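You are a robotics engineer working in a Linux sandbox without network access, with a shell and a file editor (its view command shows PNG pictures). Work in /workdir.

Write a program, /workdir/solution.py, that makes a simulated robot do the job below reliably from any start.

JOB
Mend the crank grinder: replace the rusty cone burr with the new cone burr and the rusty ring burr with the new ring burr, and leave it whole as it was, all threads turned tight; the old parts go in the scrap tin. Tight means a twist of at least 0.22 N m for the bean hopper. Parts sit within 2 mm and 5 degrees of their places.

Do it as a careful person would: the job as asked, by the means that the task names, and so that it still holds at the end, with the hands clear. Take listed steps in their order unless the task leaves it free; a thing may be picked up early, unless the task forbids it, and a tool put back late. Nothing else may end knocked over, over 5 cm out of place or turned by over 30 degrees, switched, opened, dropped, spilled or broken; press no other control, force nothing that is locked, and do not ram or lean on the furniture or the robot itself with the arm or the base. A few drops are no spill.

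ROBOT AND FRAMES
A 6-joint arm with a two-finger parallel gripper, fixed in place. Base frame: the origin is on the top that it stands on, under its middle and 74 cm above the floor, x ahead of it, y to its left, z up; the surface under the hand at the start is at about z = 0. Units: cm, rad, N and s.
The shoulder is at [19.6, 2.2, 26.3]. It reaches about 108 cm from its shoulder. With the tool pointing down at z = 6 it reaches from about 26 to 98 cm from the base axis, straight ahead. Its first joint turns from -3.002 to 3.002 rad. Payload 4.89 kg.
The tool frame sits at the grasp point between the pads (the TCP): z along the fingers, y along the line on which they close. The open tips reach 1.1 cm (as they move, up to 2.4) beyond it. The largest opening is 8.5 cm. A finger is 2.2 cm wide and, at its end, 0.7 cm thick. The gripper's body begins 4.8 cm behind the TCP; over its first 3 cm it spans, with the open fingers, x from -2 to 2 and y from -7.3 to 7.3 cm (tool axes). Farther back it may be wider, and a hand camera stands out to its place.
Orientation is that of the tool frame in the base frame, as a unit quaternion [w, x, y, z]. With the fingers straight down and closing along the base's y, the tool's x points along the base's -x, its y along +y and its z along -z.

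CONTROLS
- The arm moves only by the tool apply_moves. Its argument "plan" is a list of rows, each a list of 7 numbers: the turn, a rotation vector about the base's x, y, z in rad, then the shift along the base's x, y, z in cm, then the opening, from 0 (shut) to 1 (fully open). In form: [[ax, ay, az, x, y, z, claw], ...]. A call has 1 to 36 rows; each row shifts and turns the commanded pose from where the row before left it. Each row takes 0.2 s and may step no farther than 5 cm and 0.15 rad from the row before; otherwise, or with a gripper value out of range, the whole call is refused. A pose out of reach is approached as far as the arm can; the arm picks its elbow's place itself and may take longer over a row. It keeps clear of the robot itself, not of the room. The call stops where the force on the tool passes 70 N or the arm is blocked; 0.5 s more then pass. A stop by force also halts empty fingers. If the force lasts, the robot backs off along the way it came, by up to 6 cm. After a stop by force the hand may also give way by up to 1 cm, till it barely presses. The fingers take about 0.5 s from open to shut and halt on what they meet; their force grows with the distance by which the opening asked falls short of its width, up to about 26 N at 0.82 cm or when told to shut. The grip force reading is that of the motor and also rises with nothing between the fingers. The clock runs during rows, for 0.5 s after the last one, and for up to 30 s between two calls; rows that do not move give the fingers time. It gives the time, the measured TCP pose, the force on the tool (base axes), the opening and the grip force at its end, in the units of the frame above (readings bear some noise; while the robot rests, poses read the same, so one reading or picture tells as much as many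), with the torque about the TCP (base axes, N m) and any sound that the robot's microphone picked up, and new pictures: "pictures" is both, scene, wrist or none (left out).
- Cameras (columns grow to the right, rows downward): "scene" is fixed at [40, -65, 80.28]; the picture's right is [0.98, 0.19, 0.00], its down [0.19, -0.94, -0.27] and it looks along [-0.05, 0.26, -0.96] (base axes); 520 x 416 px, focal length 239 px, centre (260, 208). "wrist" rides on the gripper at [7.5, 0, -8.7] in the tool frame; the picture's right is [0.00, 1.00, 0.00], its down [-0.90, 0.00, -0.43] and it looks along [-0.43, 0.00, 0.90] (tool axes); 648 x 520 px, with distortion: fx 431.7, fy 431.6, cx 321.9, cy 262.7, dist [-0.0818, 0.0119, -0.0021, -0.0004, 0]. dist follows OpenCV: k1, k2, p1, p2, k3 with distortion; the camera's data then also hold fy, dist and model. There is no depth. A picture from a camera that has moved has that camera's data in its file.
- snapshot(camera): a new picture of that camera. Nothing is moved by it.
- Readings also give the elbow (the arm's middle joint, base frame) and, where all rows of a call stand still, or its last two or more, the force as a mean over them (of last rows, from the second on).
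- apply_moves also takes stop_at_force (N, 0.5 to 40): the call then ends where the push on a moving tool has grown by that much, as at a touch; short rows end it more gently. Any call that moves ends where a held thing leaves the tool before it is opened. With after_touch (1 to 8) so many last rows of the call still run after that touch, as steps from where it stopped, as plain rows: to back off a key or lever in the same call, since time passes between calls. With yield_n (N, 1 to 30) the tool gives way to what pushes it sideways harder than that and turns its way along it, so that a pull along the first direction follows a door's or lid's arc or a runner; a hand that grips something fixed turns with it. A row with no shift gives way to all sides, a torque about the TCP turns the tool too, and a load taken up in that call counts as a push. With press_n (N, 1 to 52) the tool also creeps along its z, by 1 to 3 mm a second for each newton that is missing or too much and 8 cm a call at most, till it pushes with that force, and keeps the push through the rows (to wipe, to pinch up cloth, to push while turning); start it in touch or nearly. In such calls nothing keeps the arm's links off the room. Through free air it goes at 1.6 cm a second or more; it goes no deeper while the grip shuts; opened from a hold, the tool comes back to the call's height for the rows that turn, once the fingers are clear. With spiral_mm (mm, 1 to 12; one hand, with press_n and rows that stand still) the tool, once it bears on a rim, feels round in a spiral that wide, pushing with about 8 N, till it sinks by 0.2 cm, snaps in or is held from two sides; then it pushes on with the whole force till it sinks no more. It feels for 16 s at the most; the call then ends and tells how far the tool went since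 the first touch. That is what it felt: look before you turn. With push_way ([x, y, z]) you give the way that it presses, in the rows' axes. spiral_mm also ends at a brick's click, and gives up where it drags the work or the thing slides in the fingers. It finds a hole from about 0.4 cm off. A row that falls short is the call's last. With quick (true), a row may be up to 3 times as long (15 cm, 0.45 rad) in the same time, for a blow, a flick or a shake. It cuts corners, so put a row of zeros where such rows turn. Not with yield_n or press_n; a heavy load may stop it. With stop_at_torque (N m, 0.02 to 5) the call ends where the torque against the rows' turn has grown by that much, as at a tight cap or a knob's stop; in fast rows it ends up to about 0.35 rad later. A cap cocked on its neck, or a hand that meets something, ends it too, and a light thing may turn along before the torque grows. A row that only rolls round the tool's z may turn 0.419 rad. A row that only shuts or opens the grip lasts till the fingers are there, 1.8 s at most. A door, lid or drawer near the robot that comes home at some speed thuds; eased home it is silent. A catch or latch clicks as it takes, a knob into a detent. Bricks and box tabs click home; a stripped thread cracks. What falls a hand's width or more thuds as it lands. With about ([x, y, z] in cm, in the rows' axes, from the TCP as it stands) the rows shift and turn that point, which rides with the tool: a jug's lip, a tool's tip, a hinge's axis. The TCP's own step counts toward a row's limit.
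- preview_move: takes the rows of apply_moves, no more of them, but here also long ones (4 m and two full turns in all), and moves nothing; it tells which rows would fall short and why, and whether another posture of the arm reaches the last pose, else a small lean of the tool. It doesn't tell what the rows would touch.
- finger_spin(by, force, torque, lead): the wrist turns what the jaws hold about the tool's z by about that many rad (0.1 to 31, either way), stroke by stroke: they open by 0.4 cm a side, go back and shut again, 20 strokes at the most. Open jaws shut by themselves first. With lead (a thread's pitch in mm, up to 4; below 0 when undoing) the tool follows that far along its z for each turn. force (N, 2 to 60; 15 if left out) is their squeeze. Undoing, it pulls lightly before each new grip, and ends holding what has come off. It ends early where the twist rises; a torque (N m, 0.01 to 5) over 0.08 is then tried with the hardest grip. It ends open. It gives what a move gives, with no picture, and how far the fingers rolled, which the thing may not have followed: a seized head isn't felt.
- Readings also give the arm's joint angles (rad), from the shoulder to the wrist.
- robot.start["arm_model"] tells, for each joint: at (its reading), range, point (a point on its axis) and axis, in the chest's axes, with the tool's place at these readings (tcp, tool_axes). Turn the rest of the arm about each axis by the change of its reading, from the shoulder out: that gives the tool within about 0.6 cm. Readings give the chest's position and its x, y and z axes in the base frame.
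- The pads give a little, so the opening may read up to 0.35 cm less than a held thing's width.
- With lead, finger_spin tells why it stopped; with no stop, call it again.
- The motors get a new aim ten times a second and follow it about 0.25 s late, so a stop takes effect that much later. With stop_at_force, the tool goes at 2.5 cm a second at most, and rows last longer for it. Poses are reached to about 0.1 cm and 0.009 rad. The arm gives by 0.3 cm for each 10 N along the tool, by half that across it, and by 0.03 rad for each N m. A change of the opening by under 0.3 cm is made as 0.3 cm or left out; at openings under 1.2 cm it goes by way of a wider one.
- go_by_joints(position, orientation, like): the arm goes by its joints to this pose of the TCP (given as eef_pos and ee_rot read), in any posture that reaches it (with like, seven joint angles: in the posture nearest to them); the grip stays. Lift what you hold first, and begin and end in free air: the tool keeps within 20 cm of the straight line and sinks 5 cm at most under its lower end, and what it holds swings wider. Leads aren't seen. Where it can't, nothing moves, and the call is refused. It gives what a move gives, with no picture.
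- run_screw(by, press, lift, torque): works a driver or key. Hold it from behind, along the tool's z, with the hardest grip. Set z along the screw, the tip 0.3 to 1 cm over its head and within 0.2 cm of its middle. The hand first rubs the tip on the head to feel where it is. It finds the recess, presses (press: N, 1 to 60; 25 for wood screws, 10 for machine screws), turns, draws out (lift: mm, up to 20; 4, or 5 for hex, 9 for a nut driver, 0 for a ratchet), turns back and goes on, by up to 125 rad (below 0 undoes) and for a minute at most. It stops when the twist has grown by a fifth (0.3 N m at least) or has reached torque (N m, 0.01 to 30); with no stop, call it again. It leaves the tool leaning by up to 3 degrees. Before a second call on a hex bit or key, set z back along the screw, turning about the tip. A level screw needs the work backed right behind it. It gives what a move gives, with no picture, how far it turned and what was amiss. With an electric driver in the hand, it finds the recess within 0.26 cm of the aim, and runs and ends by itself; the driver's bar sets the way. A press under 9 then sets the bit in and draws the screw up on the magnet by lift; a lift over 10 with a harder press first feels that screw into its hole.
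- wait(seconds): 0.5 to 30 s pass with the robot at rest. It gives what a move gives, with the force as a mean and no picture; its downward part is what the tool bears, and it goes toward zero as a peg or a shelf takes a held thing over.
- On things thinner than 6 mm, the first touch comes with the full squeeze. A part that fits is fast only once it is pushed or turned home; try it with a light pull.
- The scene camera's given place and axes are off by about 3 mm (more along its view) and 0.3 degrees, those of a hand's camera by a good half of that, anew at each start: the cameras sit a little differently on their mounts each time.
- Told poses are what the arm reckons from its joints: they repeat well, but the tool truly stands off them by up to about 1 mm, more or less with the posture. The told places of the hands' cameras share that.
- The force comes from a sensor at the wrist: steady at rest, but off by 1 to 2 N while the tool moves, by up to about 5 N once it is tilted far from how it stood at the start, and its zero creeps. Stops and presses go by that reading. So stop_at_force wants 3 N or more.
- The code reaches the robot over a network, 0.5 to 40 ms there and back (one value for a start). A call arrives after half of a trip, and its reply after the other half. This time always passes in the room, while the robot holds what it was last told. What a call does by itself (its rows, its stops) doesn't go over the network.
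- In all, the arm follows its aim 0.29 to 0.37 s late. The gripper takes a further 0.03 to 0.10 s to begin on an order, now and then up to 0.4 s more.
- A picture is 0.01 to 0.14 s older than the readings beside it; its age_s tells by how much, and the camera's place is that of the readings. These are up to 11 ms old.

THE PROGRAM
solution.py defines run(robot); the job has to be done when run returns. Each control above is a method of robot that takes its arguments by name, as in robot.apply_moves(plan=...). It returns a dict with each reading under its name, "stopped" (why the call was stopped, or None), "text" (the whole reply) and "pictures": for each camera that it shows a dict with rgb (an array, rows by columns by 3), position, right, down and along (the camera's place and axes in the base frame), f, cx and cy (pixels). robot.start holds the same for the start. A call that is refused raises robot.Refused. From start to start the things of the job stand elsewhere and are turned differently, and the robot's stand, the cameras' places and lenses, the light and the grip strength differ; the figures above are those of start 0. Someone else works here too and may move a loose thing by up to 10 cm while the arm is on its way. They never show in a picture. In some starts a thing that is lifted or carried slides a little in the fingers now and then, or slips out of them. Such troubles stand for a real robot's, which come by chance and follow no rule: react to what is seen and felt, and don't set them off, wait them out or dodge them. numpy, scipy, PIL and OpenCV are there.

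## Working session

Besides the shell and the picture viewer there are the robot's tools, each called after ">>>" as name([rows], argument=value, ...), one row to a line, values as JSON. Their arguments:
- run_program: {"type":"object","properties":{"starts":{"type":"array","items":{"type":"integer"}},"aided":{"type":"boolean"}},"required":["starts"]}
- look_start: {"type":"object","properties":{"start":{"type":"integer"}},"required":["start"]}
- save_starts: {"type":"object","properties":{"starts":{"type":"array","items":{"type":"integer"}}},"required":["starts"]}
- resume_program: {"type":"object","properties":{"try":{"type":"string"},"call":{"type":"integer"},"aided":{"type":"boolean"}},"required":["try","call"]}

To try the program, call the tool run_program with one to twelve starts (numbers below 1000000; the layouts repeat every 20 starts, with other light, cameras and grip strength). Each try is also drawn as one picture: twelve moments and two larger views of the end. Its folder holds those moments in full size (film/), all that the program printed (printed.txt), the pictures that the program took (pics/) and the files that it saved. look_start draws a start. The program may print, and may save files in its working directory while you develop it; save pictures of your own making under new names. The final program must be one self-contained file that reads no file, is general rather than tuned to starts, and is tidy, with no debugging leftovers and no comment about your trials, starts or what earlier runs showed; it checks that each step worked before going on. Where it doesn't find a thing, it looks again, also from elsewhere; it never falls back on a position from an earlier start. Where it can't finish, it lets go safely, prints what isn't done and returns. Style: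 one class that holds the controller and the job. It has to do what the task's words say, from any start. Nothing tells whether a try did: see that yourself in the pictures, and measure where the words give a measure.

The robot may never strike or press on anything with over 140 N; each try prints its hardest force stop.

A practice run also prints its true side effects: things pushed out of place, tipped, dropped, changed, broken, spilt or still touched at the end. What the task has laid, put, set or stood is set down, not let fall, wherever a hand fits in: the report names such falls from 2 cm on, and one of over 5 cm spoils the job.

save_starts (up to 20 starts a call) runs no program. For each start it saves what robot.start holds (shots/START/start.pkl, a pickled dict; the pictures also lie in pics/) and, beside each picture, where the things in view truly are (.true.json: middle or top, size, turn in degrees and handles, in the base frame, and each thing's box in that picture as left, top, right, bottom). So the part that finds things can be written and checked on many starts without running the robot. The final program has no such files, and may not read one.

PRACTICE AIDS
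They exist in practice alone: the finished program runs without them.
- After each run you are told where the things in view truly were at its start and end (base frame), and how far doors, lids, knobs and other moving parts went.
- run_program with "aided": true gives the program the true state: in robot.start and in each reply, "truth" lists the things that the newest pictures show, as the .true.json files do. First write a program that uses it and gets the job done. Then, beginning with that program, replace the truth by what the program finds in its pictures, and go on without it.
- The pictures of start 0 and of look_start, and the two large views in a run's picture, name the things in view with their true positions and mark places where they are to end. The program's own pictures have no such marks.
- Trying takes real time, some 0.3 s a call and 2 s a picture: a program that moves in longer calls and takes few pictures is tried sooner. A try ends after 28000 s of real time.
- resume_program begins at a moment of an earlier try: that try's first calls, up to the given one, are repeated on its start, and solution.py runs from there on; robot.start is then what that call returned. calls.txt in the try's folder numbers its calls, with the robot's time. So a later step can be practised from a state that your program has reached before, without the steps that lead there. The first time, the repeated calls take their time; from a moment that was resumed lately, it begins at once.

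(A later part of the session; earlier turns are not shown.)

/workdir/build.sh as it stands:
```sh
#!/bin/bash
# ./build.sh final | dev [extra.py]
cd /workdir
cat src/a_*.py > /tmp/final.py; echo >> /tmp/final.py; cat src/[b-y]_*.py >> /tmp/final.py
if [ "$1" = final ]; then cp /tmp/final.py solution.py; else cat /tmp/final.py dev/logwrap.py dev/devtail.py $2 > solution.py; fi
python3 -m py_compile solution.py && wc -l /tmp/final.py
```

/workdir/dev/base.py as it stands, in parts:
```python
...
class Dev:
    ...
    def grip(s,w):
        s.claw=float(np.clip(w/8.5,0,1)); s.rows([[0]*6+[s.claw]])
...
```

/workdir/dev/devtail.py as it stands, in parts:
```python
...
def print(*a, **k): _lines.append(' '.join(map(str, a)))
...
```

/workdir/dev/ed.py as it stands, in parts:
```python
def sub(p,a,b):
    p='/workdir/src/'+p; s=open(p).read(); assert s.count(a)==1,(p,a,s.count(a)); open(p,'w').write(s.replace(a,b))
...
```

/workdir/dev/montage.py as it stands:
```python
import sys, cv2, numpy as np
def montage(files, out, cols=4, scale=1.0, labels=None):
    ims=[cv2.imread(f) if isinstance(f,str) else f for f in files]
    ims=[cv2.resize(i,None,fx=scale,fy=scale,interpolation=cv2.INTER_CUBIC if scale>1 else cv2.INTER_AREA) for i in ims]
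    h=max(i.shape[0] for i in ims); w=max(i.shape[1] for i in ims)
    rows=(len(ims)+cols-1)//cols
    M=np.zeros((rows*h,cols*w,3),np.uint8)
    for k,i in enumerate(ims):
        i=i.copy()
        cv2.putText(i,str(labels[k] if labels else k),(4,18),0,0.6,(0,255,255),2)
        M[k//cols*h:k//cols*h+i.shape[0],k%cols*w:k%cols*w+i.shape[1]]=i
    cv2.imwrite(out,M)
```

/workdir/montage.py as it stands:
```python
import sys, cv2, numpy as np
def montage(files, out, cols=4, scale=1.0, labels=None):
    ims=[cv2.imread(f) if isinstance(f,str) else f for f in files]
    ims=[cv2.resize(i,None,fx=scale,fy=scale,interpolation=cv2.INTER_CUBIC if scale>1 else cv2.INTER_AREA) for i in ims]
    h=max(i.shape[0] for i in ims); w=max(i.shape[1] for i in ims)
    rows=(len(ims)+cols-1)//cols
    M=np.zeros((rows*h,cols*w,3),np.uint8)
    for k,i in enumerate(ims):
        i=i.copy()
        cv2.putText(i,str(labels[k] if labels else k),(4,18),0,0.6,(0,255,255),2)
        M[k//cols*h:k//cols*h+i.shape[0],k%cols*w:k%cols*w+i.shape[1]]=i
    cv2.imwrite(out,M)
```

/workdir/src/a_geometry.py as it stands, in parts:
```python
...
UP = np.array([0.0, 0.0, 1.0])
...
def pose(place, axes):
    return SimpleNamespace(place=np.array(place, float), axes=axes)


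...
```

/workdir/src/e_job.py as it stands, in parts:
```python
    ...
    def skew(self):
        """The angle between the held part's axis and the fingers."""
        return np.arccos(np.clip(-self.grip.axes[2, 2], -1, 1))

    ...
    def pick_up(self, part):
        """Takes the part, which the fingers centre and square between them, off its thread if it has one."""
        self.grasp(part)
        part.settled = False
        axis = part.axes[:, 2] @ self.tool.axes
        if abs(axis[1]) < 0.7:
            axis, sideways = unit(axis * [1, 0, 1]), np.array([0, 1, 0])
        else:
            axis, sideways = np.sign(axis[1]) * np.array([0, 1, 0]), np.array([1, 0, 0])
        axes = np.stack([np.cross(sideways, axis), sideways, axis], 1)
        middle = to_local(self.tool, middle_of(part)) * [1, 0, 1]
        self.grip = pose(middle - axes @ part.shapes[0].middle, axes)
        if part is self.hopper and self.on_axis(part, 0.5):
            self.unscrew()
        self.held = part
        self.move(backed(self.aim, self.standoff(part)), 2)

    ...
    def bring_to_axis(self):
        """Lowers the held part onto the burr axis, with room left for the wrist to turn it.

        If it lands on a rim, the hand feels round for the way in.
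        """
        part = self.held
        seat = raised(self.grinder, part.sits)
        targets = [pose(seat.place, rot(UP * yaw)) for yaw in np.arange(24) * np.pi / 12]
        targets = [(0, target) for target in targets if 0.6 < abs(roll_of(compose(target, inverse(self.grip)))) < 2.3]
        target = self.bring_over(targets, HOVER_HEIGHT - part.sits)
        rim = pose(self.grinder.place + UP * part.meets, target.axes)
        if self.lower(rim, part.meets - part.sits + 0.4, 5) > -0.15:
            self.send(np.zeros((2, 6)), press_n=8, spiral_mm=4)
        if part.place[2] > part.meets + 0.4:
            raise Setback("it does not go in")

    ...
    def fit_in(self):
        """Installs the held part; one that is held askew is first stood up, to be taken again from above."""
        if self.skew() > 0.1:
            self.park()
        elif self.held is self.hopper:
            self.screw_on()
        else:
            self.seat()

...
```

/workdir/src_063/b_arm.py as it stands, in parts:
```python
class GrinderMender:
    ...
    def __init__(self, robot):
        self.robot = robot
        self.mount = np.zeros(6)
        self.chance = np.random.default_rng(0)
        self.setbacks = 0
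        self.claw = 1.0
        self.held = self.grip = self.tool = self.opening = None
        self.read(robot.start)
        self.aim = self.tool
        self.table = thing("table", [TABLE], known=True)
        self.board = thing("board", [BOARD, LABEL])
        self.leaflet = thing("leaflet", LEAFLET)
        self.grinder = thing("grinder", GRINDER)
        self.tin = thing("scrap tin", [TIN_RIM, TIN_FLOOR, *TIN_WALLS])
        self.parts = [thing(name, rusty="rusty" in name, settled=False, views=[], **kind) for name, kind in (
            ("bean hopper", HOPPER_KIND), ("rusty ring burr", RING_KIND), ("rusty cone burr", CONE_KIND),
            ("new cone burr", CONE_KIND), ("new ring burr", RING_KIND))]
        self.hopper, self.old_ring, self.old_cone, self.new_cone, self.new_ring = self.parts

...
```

>>> run_program(starts=[160,161,162,163,164,165,166,167,168,169])

```text
start 160: the program ran to its end; ended at 567 s after 277 calls; force stops 0; side effects: none; picture: runs/064_start160/film.png
truly, at the start (base frame, cm): new cone burr middle [46.0, -25.3, 2.8], turned 102.0 degrees; new ring burr middle [38.3, -0.6, 2.6], turned -154.0 degrees; bean hopper middle [53.4, -18.7, 17.8], turned -45.0 degrees; rusty cone burr middle [53.4, -18.7, 15.3], turned -45.0 degrees; rusty ring burr middle [53.4, -18.7, 15.1], turned -45.0 degrees; scrap tin top [63.6, -33.2, 1.5], turned -45.0 degrees; crank grinder middle [54.4, -17.7, 8.3], turned -45.0 degrees; grinder crank middle [62.5, -19.7, 8.1], turned to 0.0 degrees (shut 0.0, open 360.0)
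truly, at the end (base frame, cm): bean hopper middle [53.3, -18.7, 17.7], turned -29.0 degrees; rusty cone burr middle [67.2, -31.1, 3.2], turned 38.0 degrees; rusty ring burr middle [62.2, -34.6, 3.0], turned -37.0 degrees; scrap tin top [63.6, -33.2, 1.5], turned -45.0 degrees; grinder crank middle [62.4, -19.7, 8.1], turned to 0.0 degrees (shut 0.0, open 360.0); scrap tin middle [63.6, -33.2, 2.2], turned -45.0 degrees; crank grinder middle [54.4, -17.7, 8.3], turned -45.0 degrees; grinder repair board middle [54.1, -18.0, 0.6], turned -45.0 degrees; grinder leaflet middle [98.9, -22.6, 13.3], turned -44.0 degrees
truly, parts that move: grinder crank turns from 0 (shut) to 360 (open) degrees: 0 at the start, 0 to 0 on the way, 0 at the end
Trying again to take the hopper off: the bean hopper has shifted in the fingers.
The grinder is mended.

start 161: the program ran to its end; ended at 677 s after 338 calls; force stops 0; side effects: none; picture: runs/064_start161/film.png
truly, at the start (base frame, cm): new cone burr middle [71.6, -17.4, 2.8], turned 154.0 degrees; new ring burr middle [85.4, -29.4, 1.6], turned -4.0 degrees; bean hopper middle [59.0, -24.5, 17.8], turned -180.0 degrees; rusty ring burr middle [59.0, -24.5, 15.1], turned -180.0 degrees; scrap tin top [41.5, -21.5, 1.5], turned -180.0 degrees
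truly, at the end (base frame, cm): bean hopper middle [58.9, -24.4, 17.7], turned -155.0 degrees; rusty cone burr middle [41.4, -24.6, 3.2], turned 172.0 degrees; rusty ring burr middle [41.4, -18.6, 3.0], turned 128.0 degrees; scrap tin top [41.5, -21.5, 1.5], turned 180.0 degrees; grinder crank middle [51.8, -30.3, 8.1], turned to -0.0 degrees (shut 0.0, open 360.0); scrap tin middle [41.5, -21.5, 2.2], turned 180.0 degrees; crank grinder middle [58.9, -25.9, 8.3], turned -180.0 degrees; grinder repair board middle [59.0, -25.5, 0.6], turned 180.0 degrees; grinder leaflet middle [26.1, -53.8, 13.3], turned -180.0 degrees
truly, parts that move: grinder crank turns from 0 (shut) to 360 (open) degrees: 0 at the start, 0 to 0 on the way, -0 at the end
Trying again to fit the new ring burr: it slipped out of the fingers.
Trying again to fit the new ring burr: it slipped out of the fingers.
The grinder is mended.

start 162: the program ran to its end; ended at 601 s after 306 calls; force stops 0; side effects: none; picture: runs/064_start162/film.png
truly, at the start (base frame, cm): new cone burr middle [24.4, -43.3, 2.8], turned 45.0 degrees; new ring burr middle [40.7, -39.9, 2.6], turned 111.0 degrees; bean hopper middle [29.5, -56.0, 17.8], turned -90.0 degrees; rusty ring burr middle [29.5, -56.0, 15.1], turned -90.0 degrees; scrap tin top [26.5, -73.5, 1.5], turned -90.0 degrees
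truly, at the end (base frame, cm): bean hopper middle [29.4, -55.9, 17.7], turned -91.0 degrees; rusty cone burr middle [30.5, -74.5, 3.2], turned -67.0 degrees; rusty ring burr middle [24.4, -73.4, 3.0], turned -90.0 degrees; scrap tin top [26.5, -73.5, 1.5], turned -90.0 degrees; grinder crank middle [35.2, -63.1, 8.1], turned to 0.0 degrees (shut 0.0, open 360.0); crank grinder middle [30.9, -55.9, 8.3], turned -90.0 degrees; scrap tin middle [26.5, -73.5, 2.2], turned -90.0 degrees; grinder repair board middle [30.5, -56.0, 0.6], turned -90.0 degrees; grinder leaflet middle [58.5, -89.0, 13.3], turned -90.0 degrees
truly, parts that move: grinder crank turns from 0 (shut) to 360 (open) degrees: 0 at the start, 0 to 0 on the way, 0 at the end
Trying again to fit the new cone burr: something has been moved.
The grinder is mended.

start 163: the program ran to its end; ended at 597 s after 289 calls; force stops 0; side effects: none; picture: runs/064_start163/film.png
truly, at the start (base frame, cm): new cone burr middle [35.5, -33.7, 2.8], turned 176.0 degrees; new ring burr middle [18.7, -39.7, 2.6], turned -26.0 degrees; bean hopper middle [29.5, -56.0, 17.8], turned -90.0 degrees; rusty ring burr middle [29.5, -56.0, 15.1], turned -90.0 degrees; scrap tin top [26.5, -73.5, 1.5], turned -90.0 degrees
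truly, at the end (base frame, cm): bean hopper middle [29.4, -55.9, 17.7], turned -98.0 degrees; rusty cone burr middle [30.4, -73.5, 3.2], turned -68.0 degrees; rusty ring burr middle [24.4, -73.6, 3.0], turned -98.0 degrees; scrap tin top [26.5, -73.5, 1.5], turned -90.0 degrees; grinder crank middle [35.1, -63.1, 8.1], turned to 0.0 degrees (shut 0.0, open 360.0); crank grinder middle [30.9, -55.9, 8.3], turned -91.0 degrees; scrap tin middle [26.5, -73.5, 2.2], turned -90.0 degrees; grinder repair board middle [30.5, -56.0, 0.6], turned -90.0 degrees; grinder leaflet middle [58.4, -91.7, 13.3], turned -89.0 degrees
truly, parts that move: grinder crank turns from 0 (shut) to 360 (open) degrees: 0 at the start, 0 to 0 on the way, 0 at the end
Trying again to fit the new ring burr: something has been moved.
The grinder is mended.

start 164: the program ran to its end; ended at 571 s after 276 calls; force stops 0; side effects: none; picture: runs/064_start164/film.png
truly, at the start (base frame, cm): new cone burr middle [48.5, -23.1, 2.8], turned -85.0 degrees; new ring burr middle [56.9, -2.7, 2.6], turned 167.0 degrees; bean hopper middle [60.5, -18.7, 17.8], turned -45.0 degrees; scrap tin top [70.7, -33.2, 1.5], turned -45.0 degrees
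truly, at the end (base frame, cm): new ring burr middle [60.3, -18.6, 15.1], turned 134.0 degrees; bean hopper middle [60.3, -18.7, 17.7], turned -78.0 degrees; rusty cone burr middle [72.8, -29.8, 3.2], turned -23.0 degrees; rusty ring burr middle [69.3, -34.7, 3.0], turned -68.0 degrees; scrap tin top [70.7, -33.2, 1.5], turned -45.0 degrees; grinder crank middle [69.4, -19.8, 8.1], turned to 0.0 degrees (shut 0.0, open 360.0); crank grinder middle [61.4, -17.6, 8.3], turned -46.0 degrees; scrap tin middle [70.7, -33.2, 2.2], turned -45.0 degrees; grinder repair board middle [61.2, -18.0, 0.6], turned -45.0 degrees; grinder leaflet middle [103.2, -20.0, 13.3], turned -46.0 degrees
truly, parts that move: grinder crank turns from 0 (shut) to 360 (open) degrees: 0 at the start, 0 to 0 on the way, 0 at the end
Trying again to take the hopper off: the bean hopper has shifted in the fingers.
The grinder is mended.

start 165: the program ran to its end; ended at 565 s after 280 calls; force stops 0; side effects: none; picture: runs/064_start165/film.png
truly, at the start (base frame, cm): new cone burr middle [19.5, -29.6, 2.8], turned -136.0 degrees; new ring burr middle [17.4, -38.6, 2.6], turned 102.0 degrees; bean hopper middle [29.5, -51.0, 17.8], turned -90.0 degrees; rusty cone burr middle [29.5, -51.0, 15.3], turned -90.0 degrees; rusty ring burr middle [29.5, -51.0, 15.1], turned -90.0 degrees; scrap tin top [26.5, -68.5, 1.5], turned -90.0 degrees; crank grinder middle [31.0, -51.0, 8.3], turned -90.0 degrees; grinder crank middle [35.3, -58.1, 8.1], turned to 0.0 degrees (shut 0.0, open 360.0); grinder repair board middle [30.5, -51.0, 0.6], turned -90.0 degrees
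truly, at the end (base frame, cm): bean hopper middle [29.5, -50.9, 17.7], turned -70.0 degrees; rusty cone burr middle [30.5, -69.6, 3.2], turned -68.0 degrees; rusty ring burr middle [24.5, -68.5, 3.0], turned -98.0 degrees; scrap tin top [26.5, -68.5, 1.5], turned -90.0 degrees; grinder crank middle [35.2, -58.1, 8.1], turned to 0.0 degrees (shut 0.0, open 360.0); scrap tin middle [26.5, -68.5, 2.2], turned -90.0 degrees; crank grinder middle [31.0, -50.9, 8.3], turned -90.0 degrees; grinder repair board middle [30.5, -51.0, 0.6], turned -90.0 degrees; grinder leaflet middle [59.0, -83.6, 13.3], turned -90.0 degrees
truly, parts that move: grinder crank turns from 0 (shut) to 360 (open) degrees: 0 at the start, 0 to 0 on the way, 0 at the end
Trying again to take the hopper off: the bean hopper has shifted in the fingers.
The grinder is mended.

start 166: the program ran to its end; ended at 585 s after 286 calls; force stops 0; side effects: none; picture: runs/064_start166/film.png
truly, at the start (base frame, cm): new cone burr middle [42.9, -48.2, 2.8], turned 64.0 degrees; new ring burr middle [36.2, -44.7, 2.6], turned 70.0 degrees; bean hopper middle [29.5, -56.0, 17.8], turned -90.0 degrees; rusty ring burr middle [29.5, -56.0, 15.1], turned -90.0 degrees; scrap tin top [26.5, -73.5, 1.5], turned -90.0 degrees
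truly, at the end (base frame, cm): new ring burr middle [29.4, -55.9, 15.1], turned 88.0 degrees; bean hopper middle [29.4, -55.9, 17.7], turned -67.0 degrees; rusty cone burr middle [30.5, -73.5, 3.2], turned -67.0 degrees; rusty ring burr middle [24.4, -73.5, 3.0], turned -112.0 degrees; scrap tin top [26.5, -73.5, 1.5], turned -90.0 degrees; grinder crank middle [35.1, -63.1, 8.1], turned to 0.0 degrees (shut 0.0, open 360.0); crank grinder middle [30.9, -56.0, 8.3], turned -90.0 degrees; scrap tin middle [26.5, -73.5, 2.2], turned -90.0 degrees; grinder repair board middle [30.5, -56.0, 0.6], turned -90.0 degrees; grinder leaflet middle [58.5, -86.2, 13.3], turned -89.0 degrees
truly, parts that move: grinder crank turns from 0 (shut) to 360 (open) degrees: 0 at the start, 0 to 0 on the way, 0 at the end
The grinder is mended.

start 167: the program ran to its end; ended at 572 s after 279 calls; force stops 0; side effects: none; picture: runs/064_start167/film.png
truly, at the start (base frame, cm): new cone burr middle [49.0, -65.8, 2.8], turned 95.0 degrees; new ring burr middle [34.0, -53.1, 2.6], turned 49.0 degrees; bean hopper middle [24.4, -59.0, 17.8], turned 135.0 degrees; scrap tin top [14.2, -44.5, 1.5], turned 135.0 degrees; vacuum pump knob middle [-24.0, -90.5, 33.7], slid to -0.0 (shut 0.0, open 3.0); vacuum jar lid middle [-24.2, -90.2, 27.1], turned to 0.0 degrees (shut 0.0, open 100.0); vacuum storage jar middle [-23.6, -90.9, 21.1], turned -135.0 degrees; grinder leaflet middle [-18.4, -58.2, 13.3], turned 136.0 degrees
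truly, at the end (base frame, cm): bean hopper middle [24.5, -59.0, 17.7], turned 143.0 degrees; rusty cone burr middle [11.3, -47.4, 3.2], turned 120.0 degrees; rusty ring burr middle [16.2, -42.5, 3.0], turned 82.0 degrees; scrap tin top [14.2, -44.5, 1.5], turned 135.0 degrees; grinder crank middle [15.4, -58.0, 8.1], turned to 0.0 degrees (shut 0.0, open 360.0); crank grinder middle [23.5, -60.0, 8.3], turned 135.0 degrees; scrap tin middle [14.2, -44.5, 2.2], turned 135.0 degrees; grinder repair board middle [23.7, -59.7, 0.6], turned 135.0 degrees; grinder leaflet middle [-18.4, -58.2, 13.3], turned 136.0 degrees
truly, parts that move: vacuum pump knob slides from 0 (shut) to 30 (open) mm: -0 at the start, -0 to -0 on the way, -0 at the end; vacuum jar lid turns from 0 (shut) to 100 (open) degrees: 0 at the start, 0 to 0 on the way, 0 at the end; grinder crank turns from 0 (shut) to 360 (open) degrees: 0 at the start, 0 to 0 on the way, 0 at the end
Trying again to take the hopper off: it slipped out of the fingers.
The grinder is mended.

start 168: the program ran to its end; ended at 567 s after 272 calls; force stops 0; side effects: none; picture: runs/064_start168/film.png
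truly, at the start (base frame, cm): new cone burr middle [28.6, -42.0, 2.8], turned 161.0 degrees; new ring burr middle [12.6, -37.3, 2.6], turned 157.0 degrees; bean hopper middle [19.5, -56.0, 17.8], turned -90.0 degrees; rusty cone burr middle [19.5, -56.0, 15.3], turned -90.0 degrees; rusty ring burr middle [19.5, -56.0, 15.1], turned -90.0 degrees; scrap tin top [16.5, -73.5, 1.5], turned -90.0 degrees
truly, at the end (base frame, cm): new ring burr middle [19.4, -55.8, 15.1], turned 90.0 degrees; bean hopper middle [19.4, -55.9, 17.7], turned -113.0 degrees; rusty cone burr middle [20.4, -74.5, 3.2], turned -53.0 degrees; rusty ring burr middle [14.5, -73.5, 3.0], turned -97.0 degrees; scrap tin top [16.5, -73.5, 1.5], turned -90.0 degrees; grinder crank middle [25.0, -63.1, 8.1], turned to 0.0 degrees (shut 0.0, open 360.0); scrap tin middle [16.5, -73.5, 2.2], turned -90.0 degrees; crank grinder middle [20.9, -55.9, 8.3], turned -91.0 degrees; grinder repair board middle [20.5, -56.0, 0.6], turned -90.0 degrees; grinder leaflet middle [48.8, -88.0, 13.3], turned -92.0 degrees
truly, parts that move: grinder crank turns from 0 (shut) to 360 (open) degrees: 0 at the start, 0 to 0 on the way, 0 at the end
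The grinder is mended.

start 169: the program ran to its end; ended at 766 s after 375 calls; force stops 0; side effects: none; picture: runs/064_start169/film.png
truly, at the start (base frame, cm): new cone burr middle [28.9, -47.2, 2.8], turned -97.0 degrees; new ring burr middle [35.7, -33.7, 2.6], turned -143.0 degrees; bean hopper middle [29.5, -56.0, 17.8], turned -90.0 degrees; rusty cone burr middle [29.5, -56.0, 15.3], turned -90.0 degrees; rusty ring burr middle [29.5, -56.0, 15.1], turned -90.0 degrees; scrap tin top [26.5, -73.5, 1.5], turned -90.0 degrees; crank grinder middle [31.0, -56.0, 8.3], turned -90.0 degrees; grinder crank middle [35.3, -63.1, 8.1], turned to 0.0 degrees (shut 0.0, open 360.0); grinder repair board middle [30.5, -56.0, 0.6], turned -90.0 degrees; scrap tin middle [26.5, -73.5, 2.2], turned -90.0 degrees
truly, at the end (base frame, cm): new cone burr middle [29.4, -55.9, 15.3], turned -151.0 degrees; new ring burr middle [29.4, -55.9, 15.1], turned -91.0 degrees; bean hopper middle [29.5, -55.9, 17.7], turned -134.0 degrees; rusty cone burr middle [30.5, -74.4, 3.2], turned -67.0 degrees; rusty ring burr middle [24.5, -73.3, 3.0], turned -97.0 degrees; scrap tin top [26.5, -73.5, 1.5], turned -90.0 degrees; grinder crank middle [35.2, -63.1, 8.1], turned to 0.0 degrees (shut 0.0, open 360.0); crank grinder middle [31.0, -55.9, 8.3], turned -90.0 degrees; scrap tin middle [26.5, -73.5, 2.2], turned -90.0 degrees; grinder repair board middle [30.5, -56.0, 0.6], turned -90.0 degrees; grinder leaflet middle [59.0, -89.4, 13.3], turned -91.0 degrees
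truly, parts that move: grinder crank turns from 0 (shut) to 360 (open) degrees: 0 at the start, 0 to 0 on the way, 0 at the end
Trying again to take the hopper off: the bean hopper has shifted in the fingers.
Trying again to fit the new cone burr: the new cone burr has shifted in the fingers.
Trying again to fit the new cone burr: its key does not catch.
Trying again to fit the new cone burr: its key does not catch.
Trying again to fit the new cone burr: its key does not catch.
Trying again to fit the new cone burr: its key does not catch.
Trying again to fit the new cone burr: its key does not catch.
Trying again to fit the new cone burr: its key does not catch.
Trying again to fit the new cone burr: the new cone burr has shifted in the fingers.
Trying again to fit the new cone burr: its key does not catch.
The grinder is mended.
```

```bash
cd /workdir && ./py dev/endcheck.py 064 160:53.3,-18.7 161:58.9,-24.4 162:29.4,-55.9 163:29.4,-55.9 164:60.3,-18.7 165:29.5,-50.9 166:29.4,-55.9 167:24.5,-59 168:19.4,-55.9 169:29.5,-55.9; ls runs/064_start169; ls runs/064_start169/pics | wc -l; sed -n '150,300p' runs/064_start169/calls.txt | awk '{printf "%s:%s:%s  ", $1,$2,substr($4,1,4)} NR%8==0{print ""}'
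```

```text
calls.txt
film
film.png
pics
printed.txt
solution.py
128
150:295.3:appl  151:296.2:appl  152:301.0:prev  153:302.1:appl  154:304.0:appl  155:309.0:appl  156:309.9:appl  157:310.9:appl  
158:312.8:appl  159:313.9:appl  160:315.1:appl  161:315.4:prev  162:316.5:appl  163:319.4:appl  164:322.2:appl  165:323.1:appl  
166:324.6:appl  167:324.7:prev  168:326.0:appl  169:328.0:appl  170:328.9:appl  171:329.9:appl  172:331.9:appl  173:334.7:appl  
174:341.9:appl  175:343.2:appl  176:343.3:prev  177:345.4:appl  178:346.3:appl  179:347.3:appl  180:349.4:appl  181:351.9:appl  
182:359.2:appl  183:360.5:appl  184:360.5:prev  185:363.8:appl  186:364.7:appl  187:365.6:appl  188:367.7:appl  189:370.5:appl  
190:377.8:appl  191:379.0:appl  192:379.1:prev  193:381.2:appl  194:382.0:appl  195:383.1:appl  196:384.9:appl  197:387.7:appl  
198:395.0:appl  199:396.3:appl  200:396.3:prev  201:398.8:appl  202:399.7:appl  203:400.7:appl  204:402.8:appl  205:405.7:appl  
206:412.9:appl  207:414.2:appl  208:414.2:prev  209:415.1:appl  210:418.0:appl  211:418.9:appl  212:419.9:appl  213:421.8:appl  
214:424.4:appl  215:431.6:appl  216:432.9:appl  217:433.0:prev  218:433.9:appl  219:436.8:appl  220:437.6:appl  221:439.2:appl  
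222:439.2:prev  223:440.8:appl  224:443.1:appl  225:443.9:appl  226:445.0:appl  227:447.1:appl  228:450.5:appl  229:457.8:appl  
230:459.1:appl  231:459.4:prev  232:462.3:appl  233:468.3:appl  234:469.2:appl  235:470.3:appl  236:472.4:appl  237:475.5:appl  
238:476.6:appl  239:477.9:appl  240:479.1:appl  241:479.2:prev  242:480.3:appl  243:482.2:appl  244:483.1:appl  245:483.2:prev  
246:486.9:appl  247:487.8:appl  248:489.0:prev  249:490.1:appl  250:491.4:appl  251:494.5:appl  252:495.4:appl  253:496.3:appl  
254:498.7:appl  255:500.0:appl  256:501.3:appl  257:501.4:prev  258:503.1:appl  259:505.0:appl  260:505.8:appl  261:506.9:appl  
262:509.0:appl  263:511.2:appl  264:516.5:appl  265:518.0:appl  266:520.3:appl  267:521.5:appl  268:522.8:appl  269:524.1:appl  
270:524.2:prev  271:525.5:appl  272:526.7:appl  273:527.6:appl  274:527.7:prev  275:531.8:appl  276:532.7:appl  277:533.6:prev  
278:536.7:appl  279:542.4:appl  280:543.3:appl  281:543.4:prev  282:547.1:appl  283:548.0:appl  284:549.3:prev  285:550.4:appl  
286:552.9:appl  287:556.6:appl  288:557.5:appl  289:558.5:appl  290:560.4:appl  291:562.1:appl  292:563.2:appl  293:563.4:prev  
294:565.1:appl  295:567.4:appl  296:568.2:appl  297:569.2:appl  298:571.5:appl  299:574.0:appl  300:581.7:appl  
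```

View /workdir/view/end_064.png

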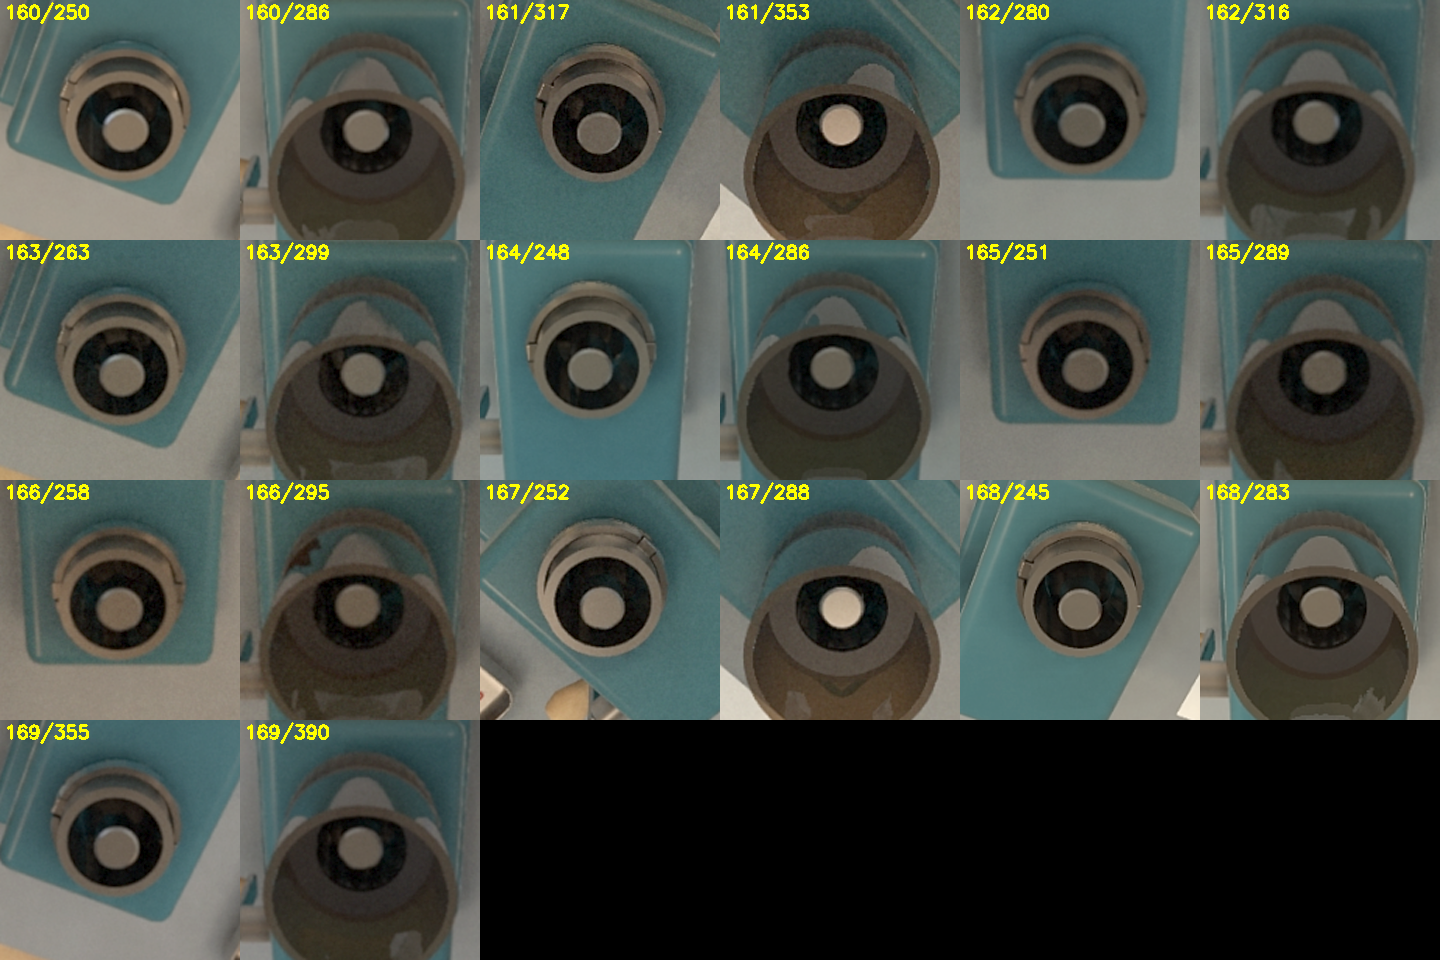

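```bash
cd /workdir && ./build.sh dev && ls runs/064_start169/pics/*_wrist.png | sed 's/.*\///; s/_wrist.png//' | tr '\n' ' '
```

```text
1327 /tmp/final.py
000 005 009 012 014 017 021 024 030 034 040 075 082 093 097 101 105 111 121 131 135 139 143 148 157 168 171 177 181 187 197 202 211 220 229 237 247 257 262 272 283 286 291 300 314 317 321 324 330 338 352 355 359 362 367 376 387 390 395 408 411 415 418 
```

>>> run_program(starts=[169], aided=true)

```text
start 169: the program ran to its end; ended at 683 s after 350 calls; force stops 0; side effects: none; picture: runs/065_start169/film.png
truly, at the start (base frame, cm): new cone burr middle [28.9, -47.2, 2.8], turned -97.0 degrees; new ring burr middle [35.7, -33.7, 2.6], turned -143.0 degrees; bean hopper middle [29.5, -56.0, 17.8], turned -90.0 degrees; rusty cone burr middle [29.5, -56.0, 15.3], turned -90.0 degrees; rusty ring burr middle [29.5, -56.0, 15.1], turned -90.0 degrees; scrap tin top [26.5, -73.5, 1.5], turned -90.0 degrees; crank grinder middle [31.0, -56.0, 8.3], turned -90.0 degrees; grinder crank middle [35.3, -63.1, 8.1], turned to 0.0 degrees (shut 0.0, open 360.0); grinder repair board middle [30.5, -56.0, 0.6], turned -90.0 degrees; scrap tin middle [26.5, -73.5, 2.2], turned -90.0 degrees
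truly, at the end (base frame, cm): new cone burr middle [29.4, -55.9, 15.3], turned -92.0 degrees; new ring burr middle [29.4, -55.8, 15.1], turned 90.0 degrees; bean hopper middle [29.4, -55.8, 17.8], turned -84.0 degrees; rusty cone burr middle [30.5, -74.4, 3.2], turned -68.0 degrees; rusty ring burr middle [24.5, -73.3, 3.0], turned -113.0 degrees; scrap tin top [26.5, -73.5, 1.5], turned -90.0 degrees; grinder crank middle [35.1, -63.1, 8.1], turned to 0.0 degrees (shut 0.0, open 360.0); crank grinder middle [30.9, -55.9, 8.3], turned -91.0 degrees; scrap tin middle [26.5, -73.5, 2.2], turned -90.0 degrees; grinder repair board middle [30.5, -56.0, 0.6], turned -90.0 degrees; grinder leaflet middle [59.0, -89.4, 13.3], turned -91.0 degrees
truly, parts that move: grinder crank turns from 0 (shut) to 360 (open) degrees: 0 at the start, 0 to 0 on the way, 0 at the end
The grinder is mended. OK 0.0/-1 0.1/1 0.1/7 real 707 cpu 46 | setbacks 1
```

```bash
cd /workdir && ./py - <<'E'
import cv2,numpy as np
from montage import montage
ks=['171','177','181','187','197','202','211','220','229','237','247','257','262','272','283','286','291','300']
tiles=[np.uint8(255*(cv2.imread(f'runs/064_start169/pics/{k}_wrist.png')[140:520,130:510]/255.)**0.75) for k in ks]
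tiles=[cv2.resize(t,(270,270),interpolation=cv2.INTER_AREA) for t in tiles]
montage(tiles,'view/key169.png',cols=6,labels=ks)
E
sed -n '135,176p' runs/064_start169/calls.txt | tr '\n' ';'
```

```text
135 276.0 s apply_moves;136 276.1 s preview_move;137 277.4 s apply_moves;138 278.7 s apply_moves;139 279.6 s apply_moves;140 279.8 s preview_move;141 283.5 s apply_moves;142 284.4 s apply_moves;143 284.7 s preview_move;144 285.6 s apply_moves;145 288.1 s apply_moves;146 289.5 s apply_moves;147 290.4 s apply_moves;148 290.6 s preview_move;149 291.7 s apply_moves;150 295.3 s apply_moves;151 296.2 s apply_moves;152 301.0 s preview_move;153 302.1 s apply_moves;154 304.0 s apply_moves;155 309.0 s apply_moves;156 309.9 s apply_moves;157 310.9 s apply_moves;158 312.8 s apply_moves;159 313.9 s apply_moves;160 315.1 s apply_moves;161 315.4 s preview_move;162 316.5 s apply_moves;163 319.4 s apply_moves;164 322.2 s apply_moves;165 323.1 s apply_moves;166 324.6 s apply_moves;167 324.7 s preview_move;168 326.0 s apply_moves;169 328.0 s apply_moves;170 328.9 s apply_moves;171 329.9 s apply_moves;172 331.9 s apply_moves;173 334.7 s apply_moves;174 341.9 s apply_moves;175 343.2 s apply_moves;176 343.3 s preview_move;
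```

View /workdir/view/key169.png

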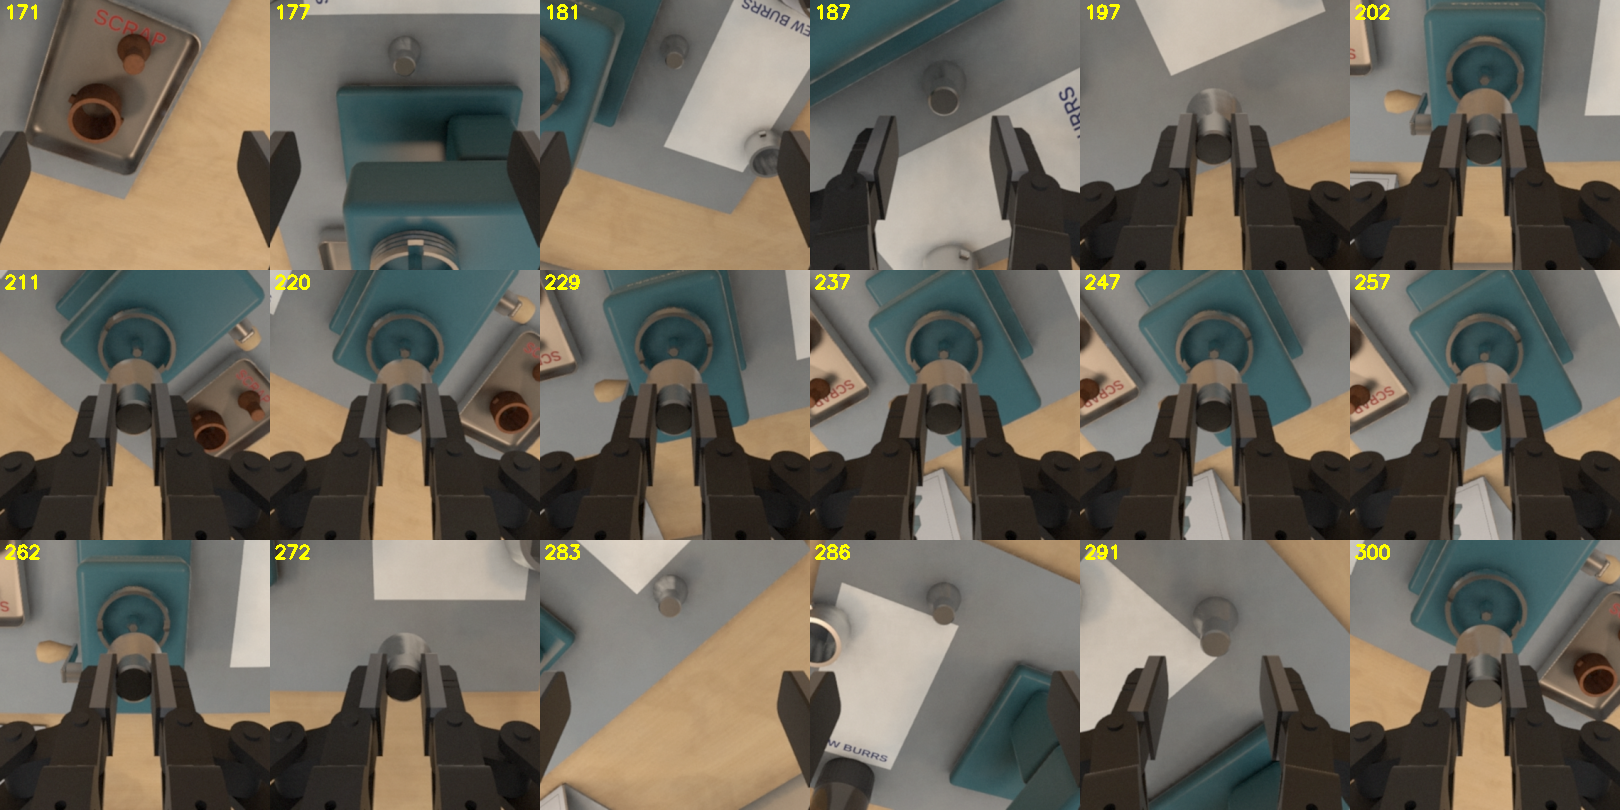

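```bash
cd /workdir && cat > dev/probe_key.py <<'E'
import numpy as np
from scipy.spatial.transform import Rotation
def show(robot, r, tag):
    t = {t['name']: t for c in ('wrist',) for t in robot.snapshot(camera=c).get('truth') or [] if 'centre' in t}
    c = t.get('new cone burr', {}); g = t.get('crank grinder', {})
    w, x, y, z = r['ee_rot']; R = Rotation.from_quat([x, y, z, w]).as_matrix()
    print(tag, 'tcp', r['eef_pos'], 'yaw %.1f lean %.1f' % (np.degrees(np.arctan2(R[1, 0], R[0, 0])), np.degrees(np.arccos(-R[2, 2]))), 'F', r['contact_force'], 'T', r['ft_torque'], 'w', r['width'], '| cone', c.get('centre'), c.get('yaw'), c.get('tilt'), '| grinder', g.get('centre'), g.get('yaw'), (r.get('stopped') or '')[:60])
def run(robot):
    show(robot, robot.start, 'start')
    j = robot.start['joint angles'][-1]; way = np.sign(j)
    for k in range(12):
        r = robot.apply_moves(plan=[[0, 0, way * 0.04, 0, 0, 0, 0]] * 3, press_n=4)
        show(robot, r, '%.2f' % (way * 0.12 * (k + 1)))
E
cp dev/probe_key.py solution.py
```

```text
(no output)
```

>>> resume_program(try="064_start169", call=173, aided=true)

```text
start 169: the program ran to its end; ended at 350 s after 25 calls; force stops 0; side effects: cone burr is still touched; picture: runs/066_start169/film.png
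truly, at the start (base frame, cm): new cone burr middle [28.9, -47.2, 2.8], turned -97.0 degrees; new ring burr middle [35.7, -33.7, 2.6], turned -143.0 degrees; bean hopper middle [29.5, -56.0, 17.8], turned -90.0 degrees; rusty cone burr middle [29.5, -56.0, 15.3], turned -90.0 degrees; rusty ring burr middle [29.5, -56.0, 15.1], turned -90.0 degrees; scrap tin top [26.5, -73.5, 1.5], turned -90.0 degrees; crank grinder middle [31.0, -56.0, 8.3], turned -90.0 degrees; grinder crank middle [35.3, -63.1, 8.1], turned to 0.0 degrees (shut 0.0, open 360.0); grinder repair board middle [30.5, -56.0, 0.6], turned -90.0 degrees; scrap tin middle [26.5, -73.5, 2.2], turned -90.0 degrees
truly, at the end (base frame, cm): new cone burr middle [29.3, -55.8, 16.9], turned 116.0 degrees; new ring burr middle [35.7, -33.7, 2.6], turned -143.0 degrees; rusty cone burr middle [30.5, -74.4, 3.2], turned -67.0 degrees; rusty ring burr middle [24.5, -73.3, 3.0], turned -97.0 degrees; scrap tin top [26.5, -73.5, 1.5], turned -90.0 degrees; crank grinder middle [31.0, -56.0, 8.2], turned -90.0 degrees; grinder crank middle [35.3, -63.1, 8.1], turned to 0.0 degrees (shut 0.0, open 360.0); grinder repair board middle [30.5, -56.0, 0.5], turned -90.0 degrees; scrap tin middle [26.5, -73.5, 2.2], turned -90.0 degrees
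truly, parts that move: grinder crank turns from 0 (shut) to 360 (open) degrees: 0 at the start, 0 to 0 on the way, 0 at the end
start tcp [29.08, -55.89, 19.68] yaw 180.0 lean 1.6 F [-0.9, 0.9, 0.8] T [-0.13, -0.13, 0.03] w 1.57 | cone [29.1, -56.0, 17.0] -160.0 6 | grinder [31.0, -56.0, 8.3] -90.0 stopped in row 11: the force on the tool changed by as much 
-0.12 tcp [29.1, -55.84, 19.67] yaw 173.5 lean 1.5 F [-0.7, 0.7, 3.3] T [0.06, -0.12, 0.02] w 1.57 | cone [29.1, -55.9, 17.0] -167.0 6 | grinder [31.0, -56.0, 8.2] -90.0 
-0.24 tcp [29.11, -55.78, 19.69] yaw 166.7 lean 1.4 F [-1.3, 1.4, 6.1] T [0.01, -0.23, 0.03] w 1.57 | cone [29.1, -55.8, 17.0] -174.0 6 | grinder [31.0, -56.0, 8.2] -90.0 
-0.36 tcp [29.12, -55.77, 19.7] yaw 160.0 lean 1.4 F [0.1, 1.1, 3.6] T [0.01, -0.11, 0.02] w 1.57 | cone [29.1, -55.8, 17.0] 180.0 6 | grinder [31.0, -56.0, 8.2] -90.0 
-0.48 tcp [29.15, -55.78, 19.61] yaw 152.8 lean 1.5 F [2.6, 1.8, 3.3] T [0.05, -0.2, 0.02] w 1.57 | cone [29.2, -55.8, 17.0] 172.0 7 | grinder [31.0, -56.0, 8.2] -90.0 
-0.60 tcp [29.18, -55.8, 19.59] yaw 146.0 lean 1.5 F [2.4, 3.8, 3.0] T [-0.01, -0.31, 0.03] w 1.57 | cone [29.2, -55.9, 16.9] 165.0 7 | grinder [31.0, -56.0, 8.2] -90.0 
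-0.72 tcp [29.21, -55.81, 19.55] yaw 139.0 lean 1.5 F [2.6, 1.3, 3.3] T [0.07, -0.34, 0.01] w 1.57 | cone [29.2, -55.9, 16.9] 158.0 7 | grinder [31.0, -56.0, 8.2] -90.0 
-0.84 tcp [29.2, -55.76, 19.52] yaw 132.2 lean 1.2 F [2.2, 1.5, 3.5] T [-0.06, -0.25, 0.01] w 1.57 | cone [29.2, -55.9, 16.9] 151.0 7 | grinder [31.0, -56.0, 8.2] -90.0 
-0.96 tcp [29.23, -55.77, 19.5] yaw 125.5 lean 1.7 F [2.0, 3.9, 3.9] T [0.15, -0.27, 0.03] w 1.57 | cone [29.2, -55.9, 16.9] 145.0 7 | grinder [31.0, -56.0, 8.2] -90.0 
-1.08 tcp [29.27, -55.73, 19.5] yaw 118.6 lean 1.6 F [4.6, 4.8, 3.7] T [0.2, -0.29, 0.04] w 1.57 | cone [29.3, -55.8, 16.9] 138.0 7 | grinder [31.0, -56.0, 8.2] -90.0 
-1.20 tcp [29.29, -55.72, 19.51] yaw 111.6 lean 1.7 F [4.2, 4.5, 4.2] T [0.2, -0.27, 0.03] w 1.57 | cone [29.3, -55.8, 16.9] 130.0 7 | grinder [31.0, -56.0, 8.2] -90.0 
-1.32 tcp [29.3, -55.7, 19.52] yaw 104.9 lean 1.7 F [4.1, 4.4, 4.3] T [0.16, -0.32, 0.02] w 1.57 | cone [29.3, -55.8, 16.9] 124.0 6 | grinder [31.0, -56.0, 8.2] -90.0 
-1.44 tcp [29.32, -55.71, 19.53] yaw 98.0 lean 1.7 F [4.3, 3.8, 3.9] T [0.17, -0.35, 0.02] w 1.57 | cone [29.3, -55.8, 16.9] 116.0 6 | grinder [31.0, -56.0, 8.2] -90.0
```

```bash
cd /workdir && cp dev/final_064.py solution.py && grep -H "does not catch\|does not go" runs/0[3-6]*/trace.txt runs/0[3-6]*/printed.txt 2>/dev/null | sed 's/Trying again to //' | sort | uniq -c | sort -k2 | tail -30; echo; for p in "new cone" "new ring" "bean hopper"; do echo $p; grep -h "lower:$p" runs/04[0-9]*/trace.txt runs/0[56]*/trace.txt | awk '{for(i=1;i<=NF;i++) if($i=="above"){a=$(i+1); z=$(i+3)} if (z>13) printf "%s ", a}' | tr ' ' '\n' | sort -n | tr '\n' ' '; echo; done; grep -h SPIRAL runs/0[456]*/trace.txt | cut -c1-330 | tail -12
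```

```text
      7 runs/064_start169/printed.txt:fit the new cone burr: its key does not catch.

new cone
-1.87 -1.86 -1.86 -1.82 -1.77 -0.51 -0.44 -0.42 -0.42 -0.40 -0.39 -0.38 -0.37 -0.37 -0.37 -0.37 -0.36 -0.36 -0.35 -0.34 -0.34 -0.31 -0.29 -0.29 -0.28 -0.22 
new ring
-1.36 -1.34 -1.31 -0.83 -0.83 -0.83 -0.82 -0.82 -0.82 -0.81 -0.81 -0.81 -0.81 -0.80 -0.80 -0.79 -0.79 -0.79 -0.79 -0.79 -0.79 -0.79 -0.78 -0.77 -0.76 -0.76 -0.32 
bean hopper
-0.43 -0.35 -0.35 -0.35 -0.35 -0.34 -0.34 -0.33 -0.33 -0.33 -0.32 -0.32 -0.32 -0.32 -0.31 -0.31 -0.31 -0.31 -0.30 -0.30 -0.30 -0.29 -0.28 -0.25 -0.00 
  [234 t459 c0.2] bring_to_axis:bean hopper SPIRAL z 14.65 err [ 0.    0.02 -0.05] tilt 0/0 yaw -58.0 time: 459.0
```

```bash
cd /workdir && ./py - <<'E'
from ed import *
sub('b_arm.py','''        self.claw = 1.0
''','''        self.claw = 1.0
        self.grip_tried = False
''')
sub('e_job.py','''        part.settled = False
        axis = part''','''        part.settled = self.grip_tried = False
        axis = part''')
sub('e_job.py','''        rim = pose(self.grinder.place + UP * part.meets, target.axes)
''','''        rim = pose(self.grinder.place + UP * part.meets, target.axes)
        self.grip_tried = True
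''')
sub('e_job.py','''        """Installs the held part; one that is held askew is first stood up, to be taken again from above."""
        if self.skew() > 0.1:
''','''        """Installs the held part; one that is held askew or would not go in is stood up, to be taken afresh."""
        if self.skew() > 0.1 or self.grip_tried:
''')
E
cat > dev/misjudge.py <<'E'
def _prepare(m):
    pick, measure = m.pick_up, m.measure_grip; count = {}; blind = [False]
    def p(part):
        blind[0] = False
        pick(part); count[part.name] = count.get(part.name, 0) + 1
        if 'rusty' not in part.name and count[part.name] == (2 if part is m.hopper else 1) and not (part is m.hopper and not m.new_ring.settled):
            blind[0] = True; m.grip.place = m.grip.place + [{'new cone burr': 0.45, 'new ring burr': -0.7}.get(part.name, 0.8), 0, -0.2]
            print('MISJUDGED', part.name)
    m.pick_up = p
    m.measure_grip = lambda view: None if blind[0] else measure(view)
E
awk 'length>120' src/*.py; diff -r src_063 src; ./build.sh dev dev/misjudge.py
```

```text
diff -r src_063/b_arm.py src/b_arm.py
10a11
>         self.grip_tried = False
diff -r src_063/e_job.py src/e_job.py
88c88
<         part.settled = False
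---
>         part.settled = self.grip_tried = False
182a183
>         self.grip_tried = True
235,236c236,237
<         """Installs the held part; one that is held askew is first stood up, to be taken again from above."""
<         if self.skew() > 0.1:
---
>         """Installs the held part; one that is held askew or would not go in is stood up, to be taken afresh."""
>         if self.skew() > 0.1 or self.grip_tried:
1329 /tmp/final.py
```

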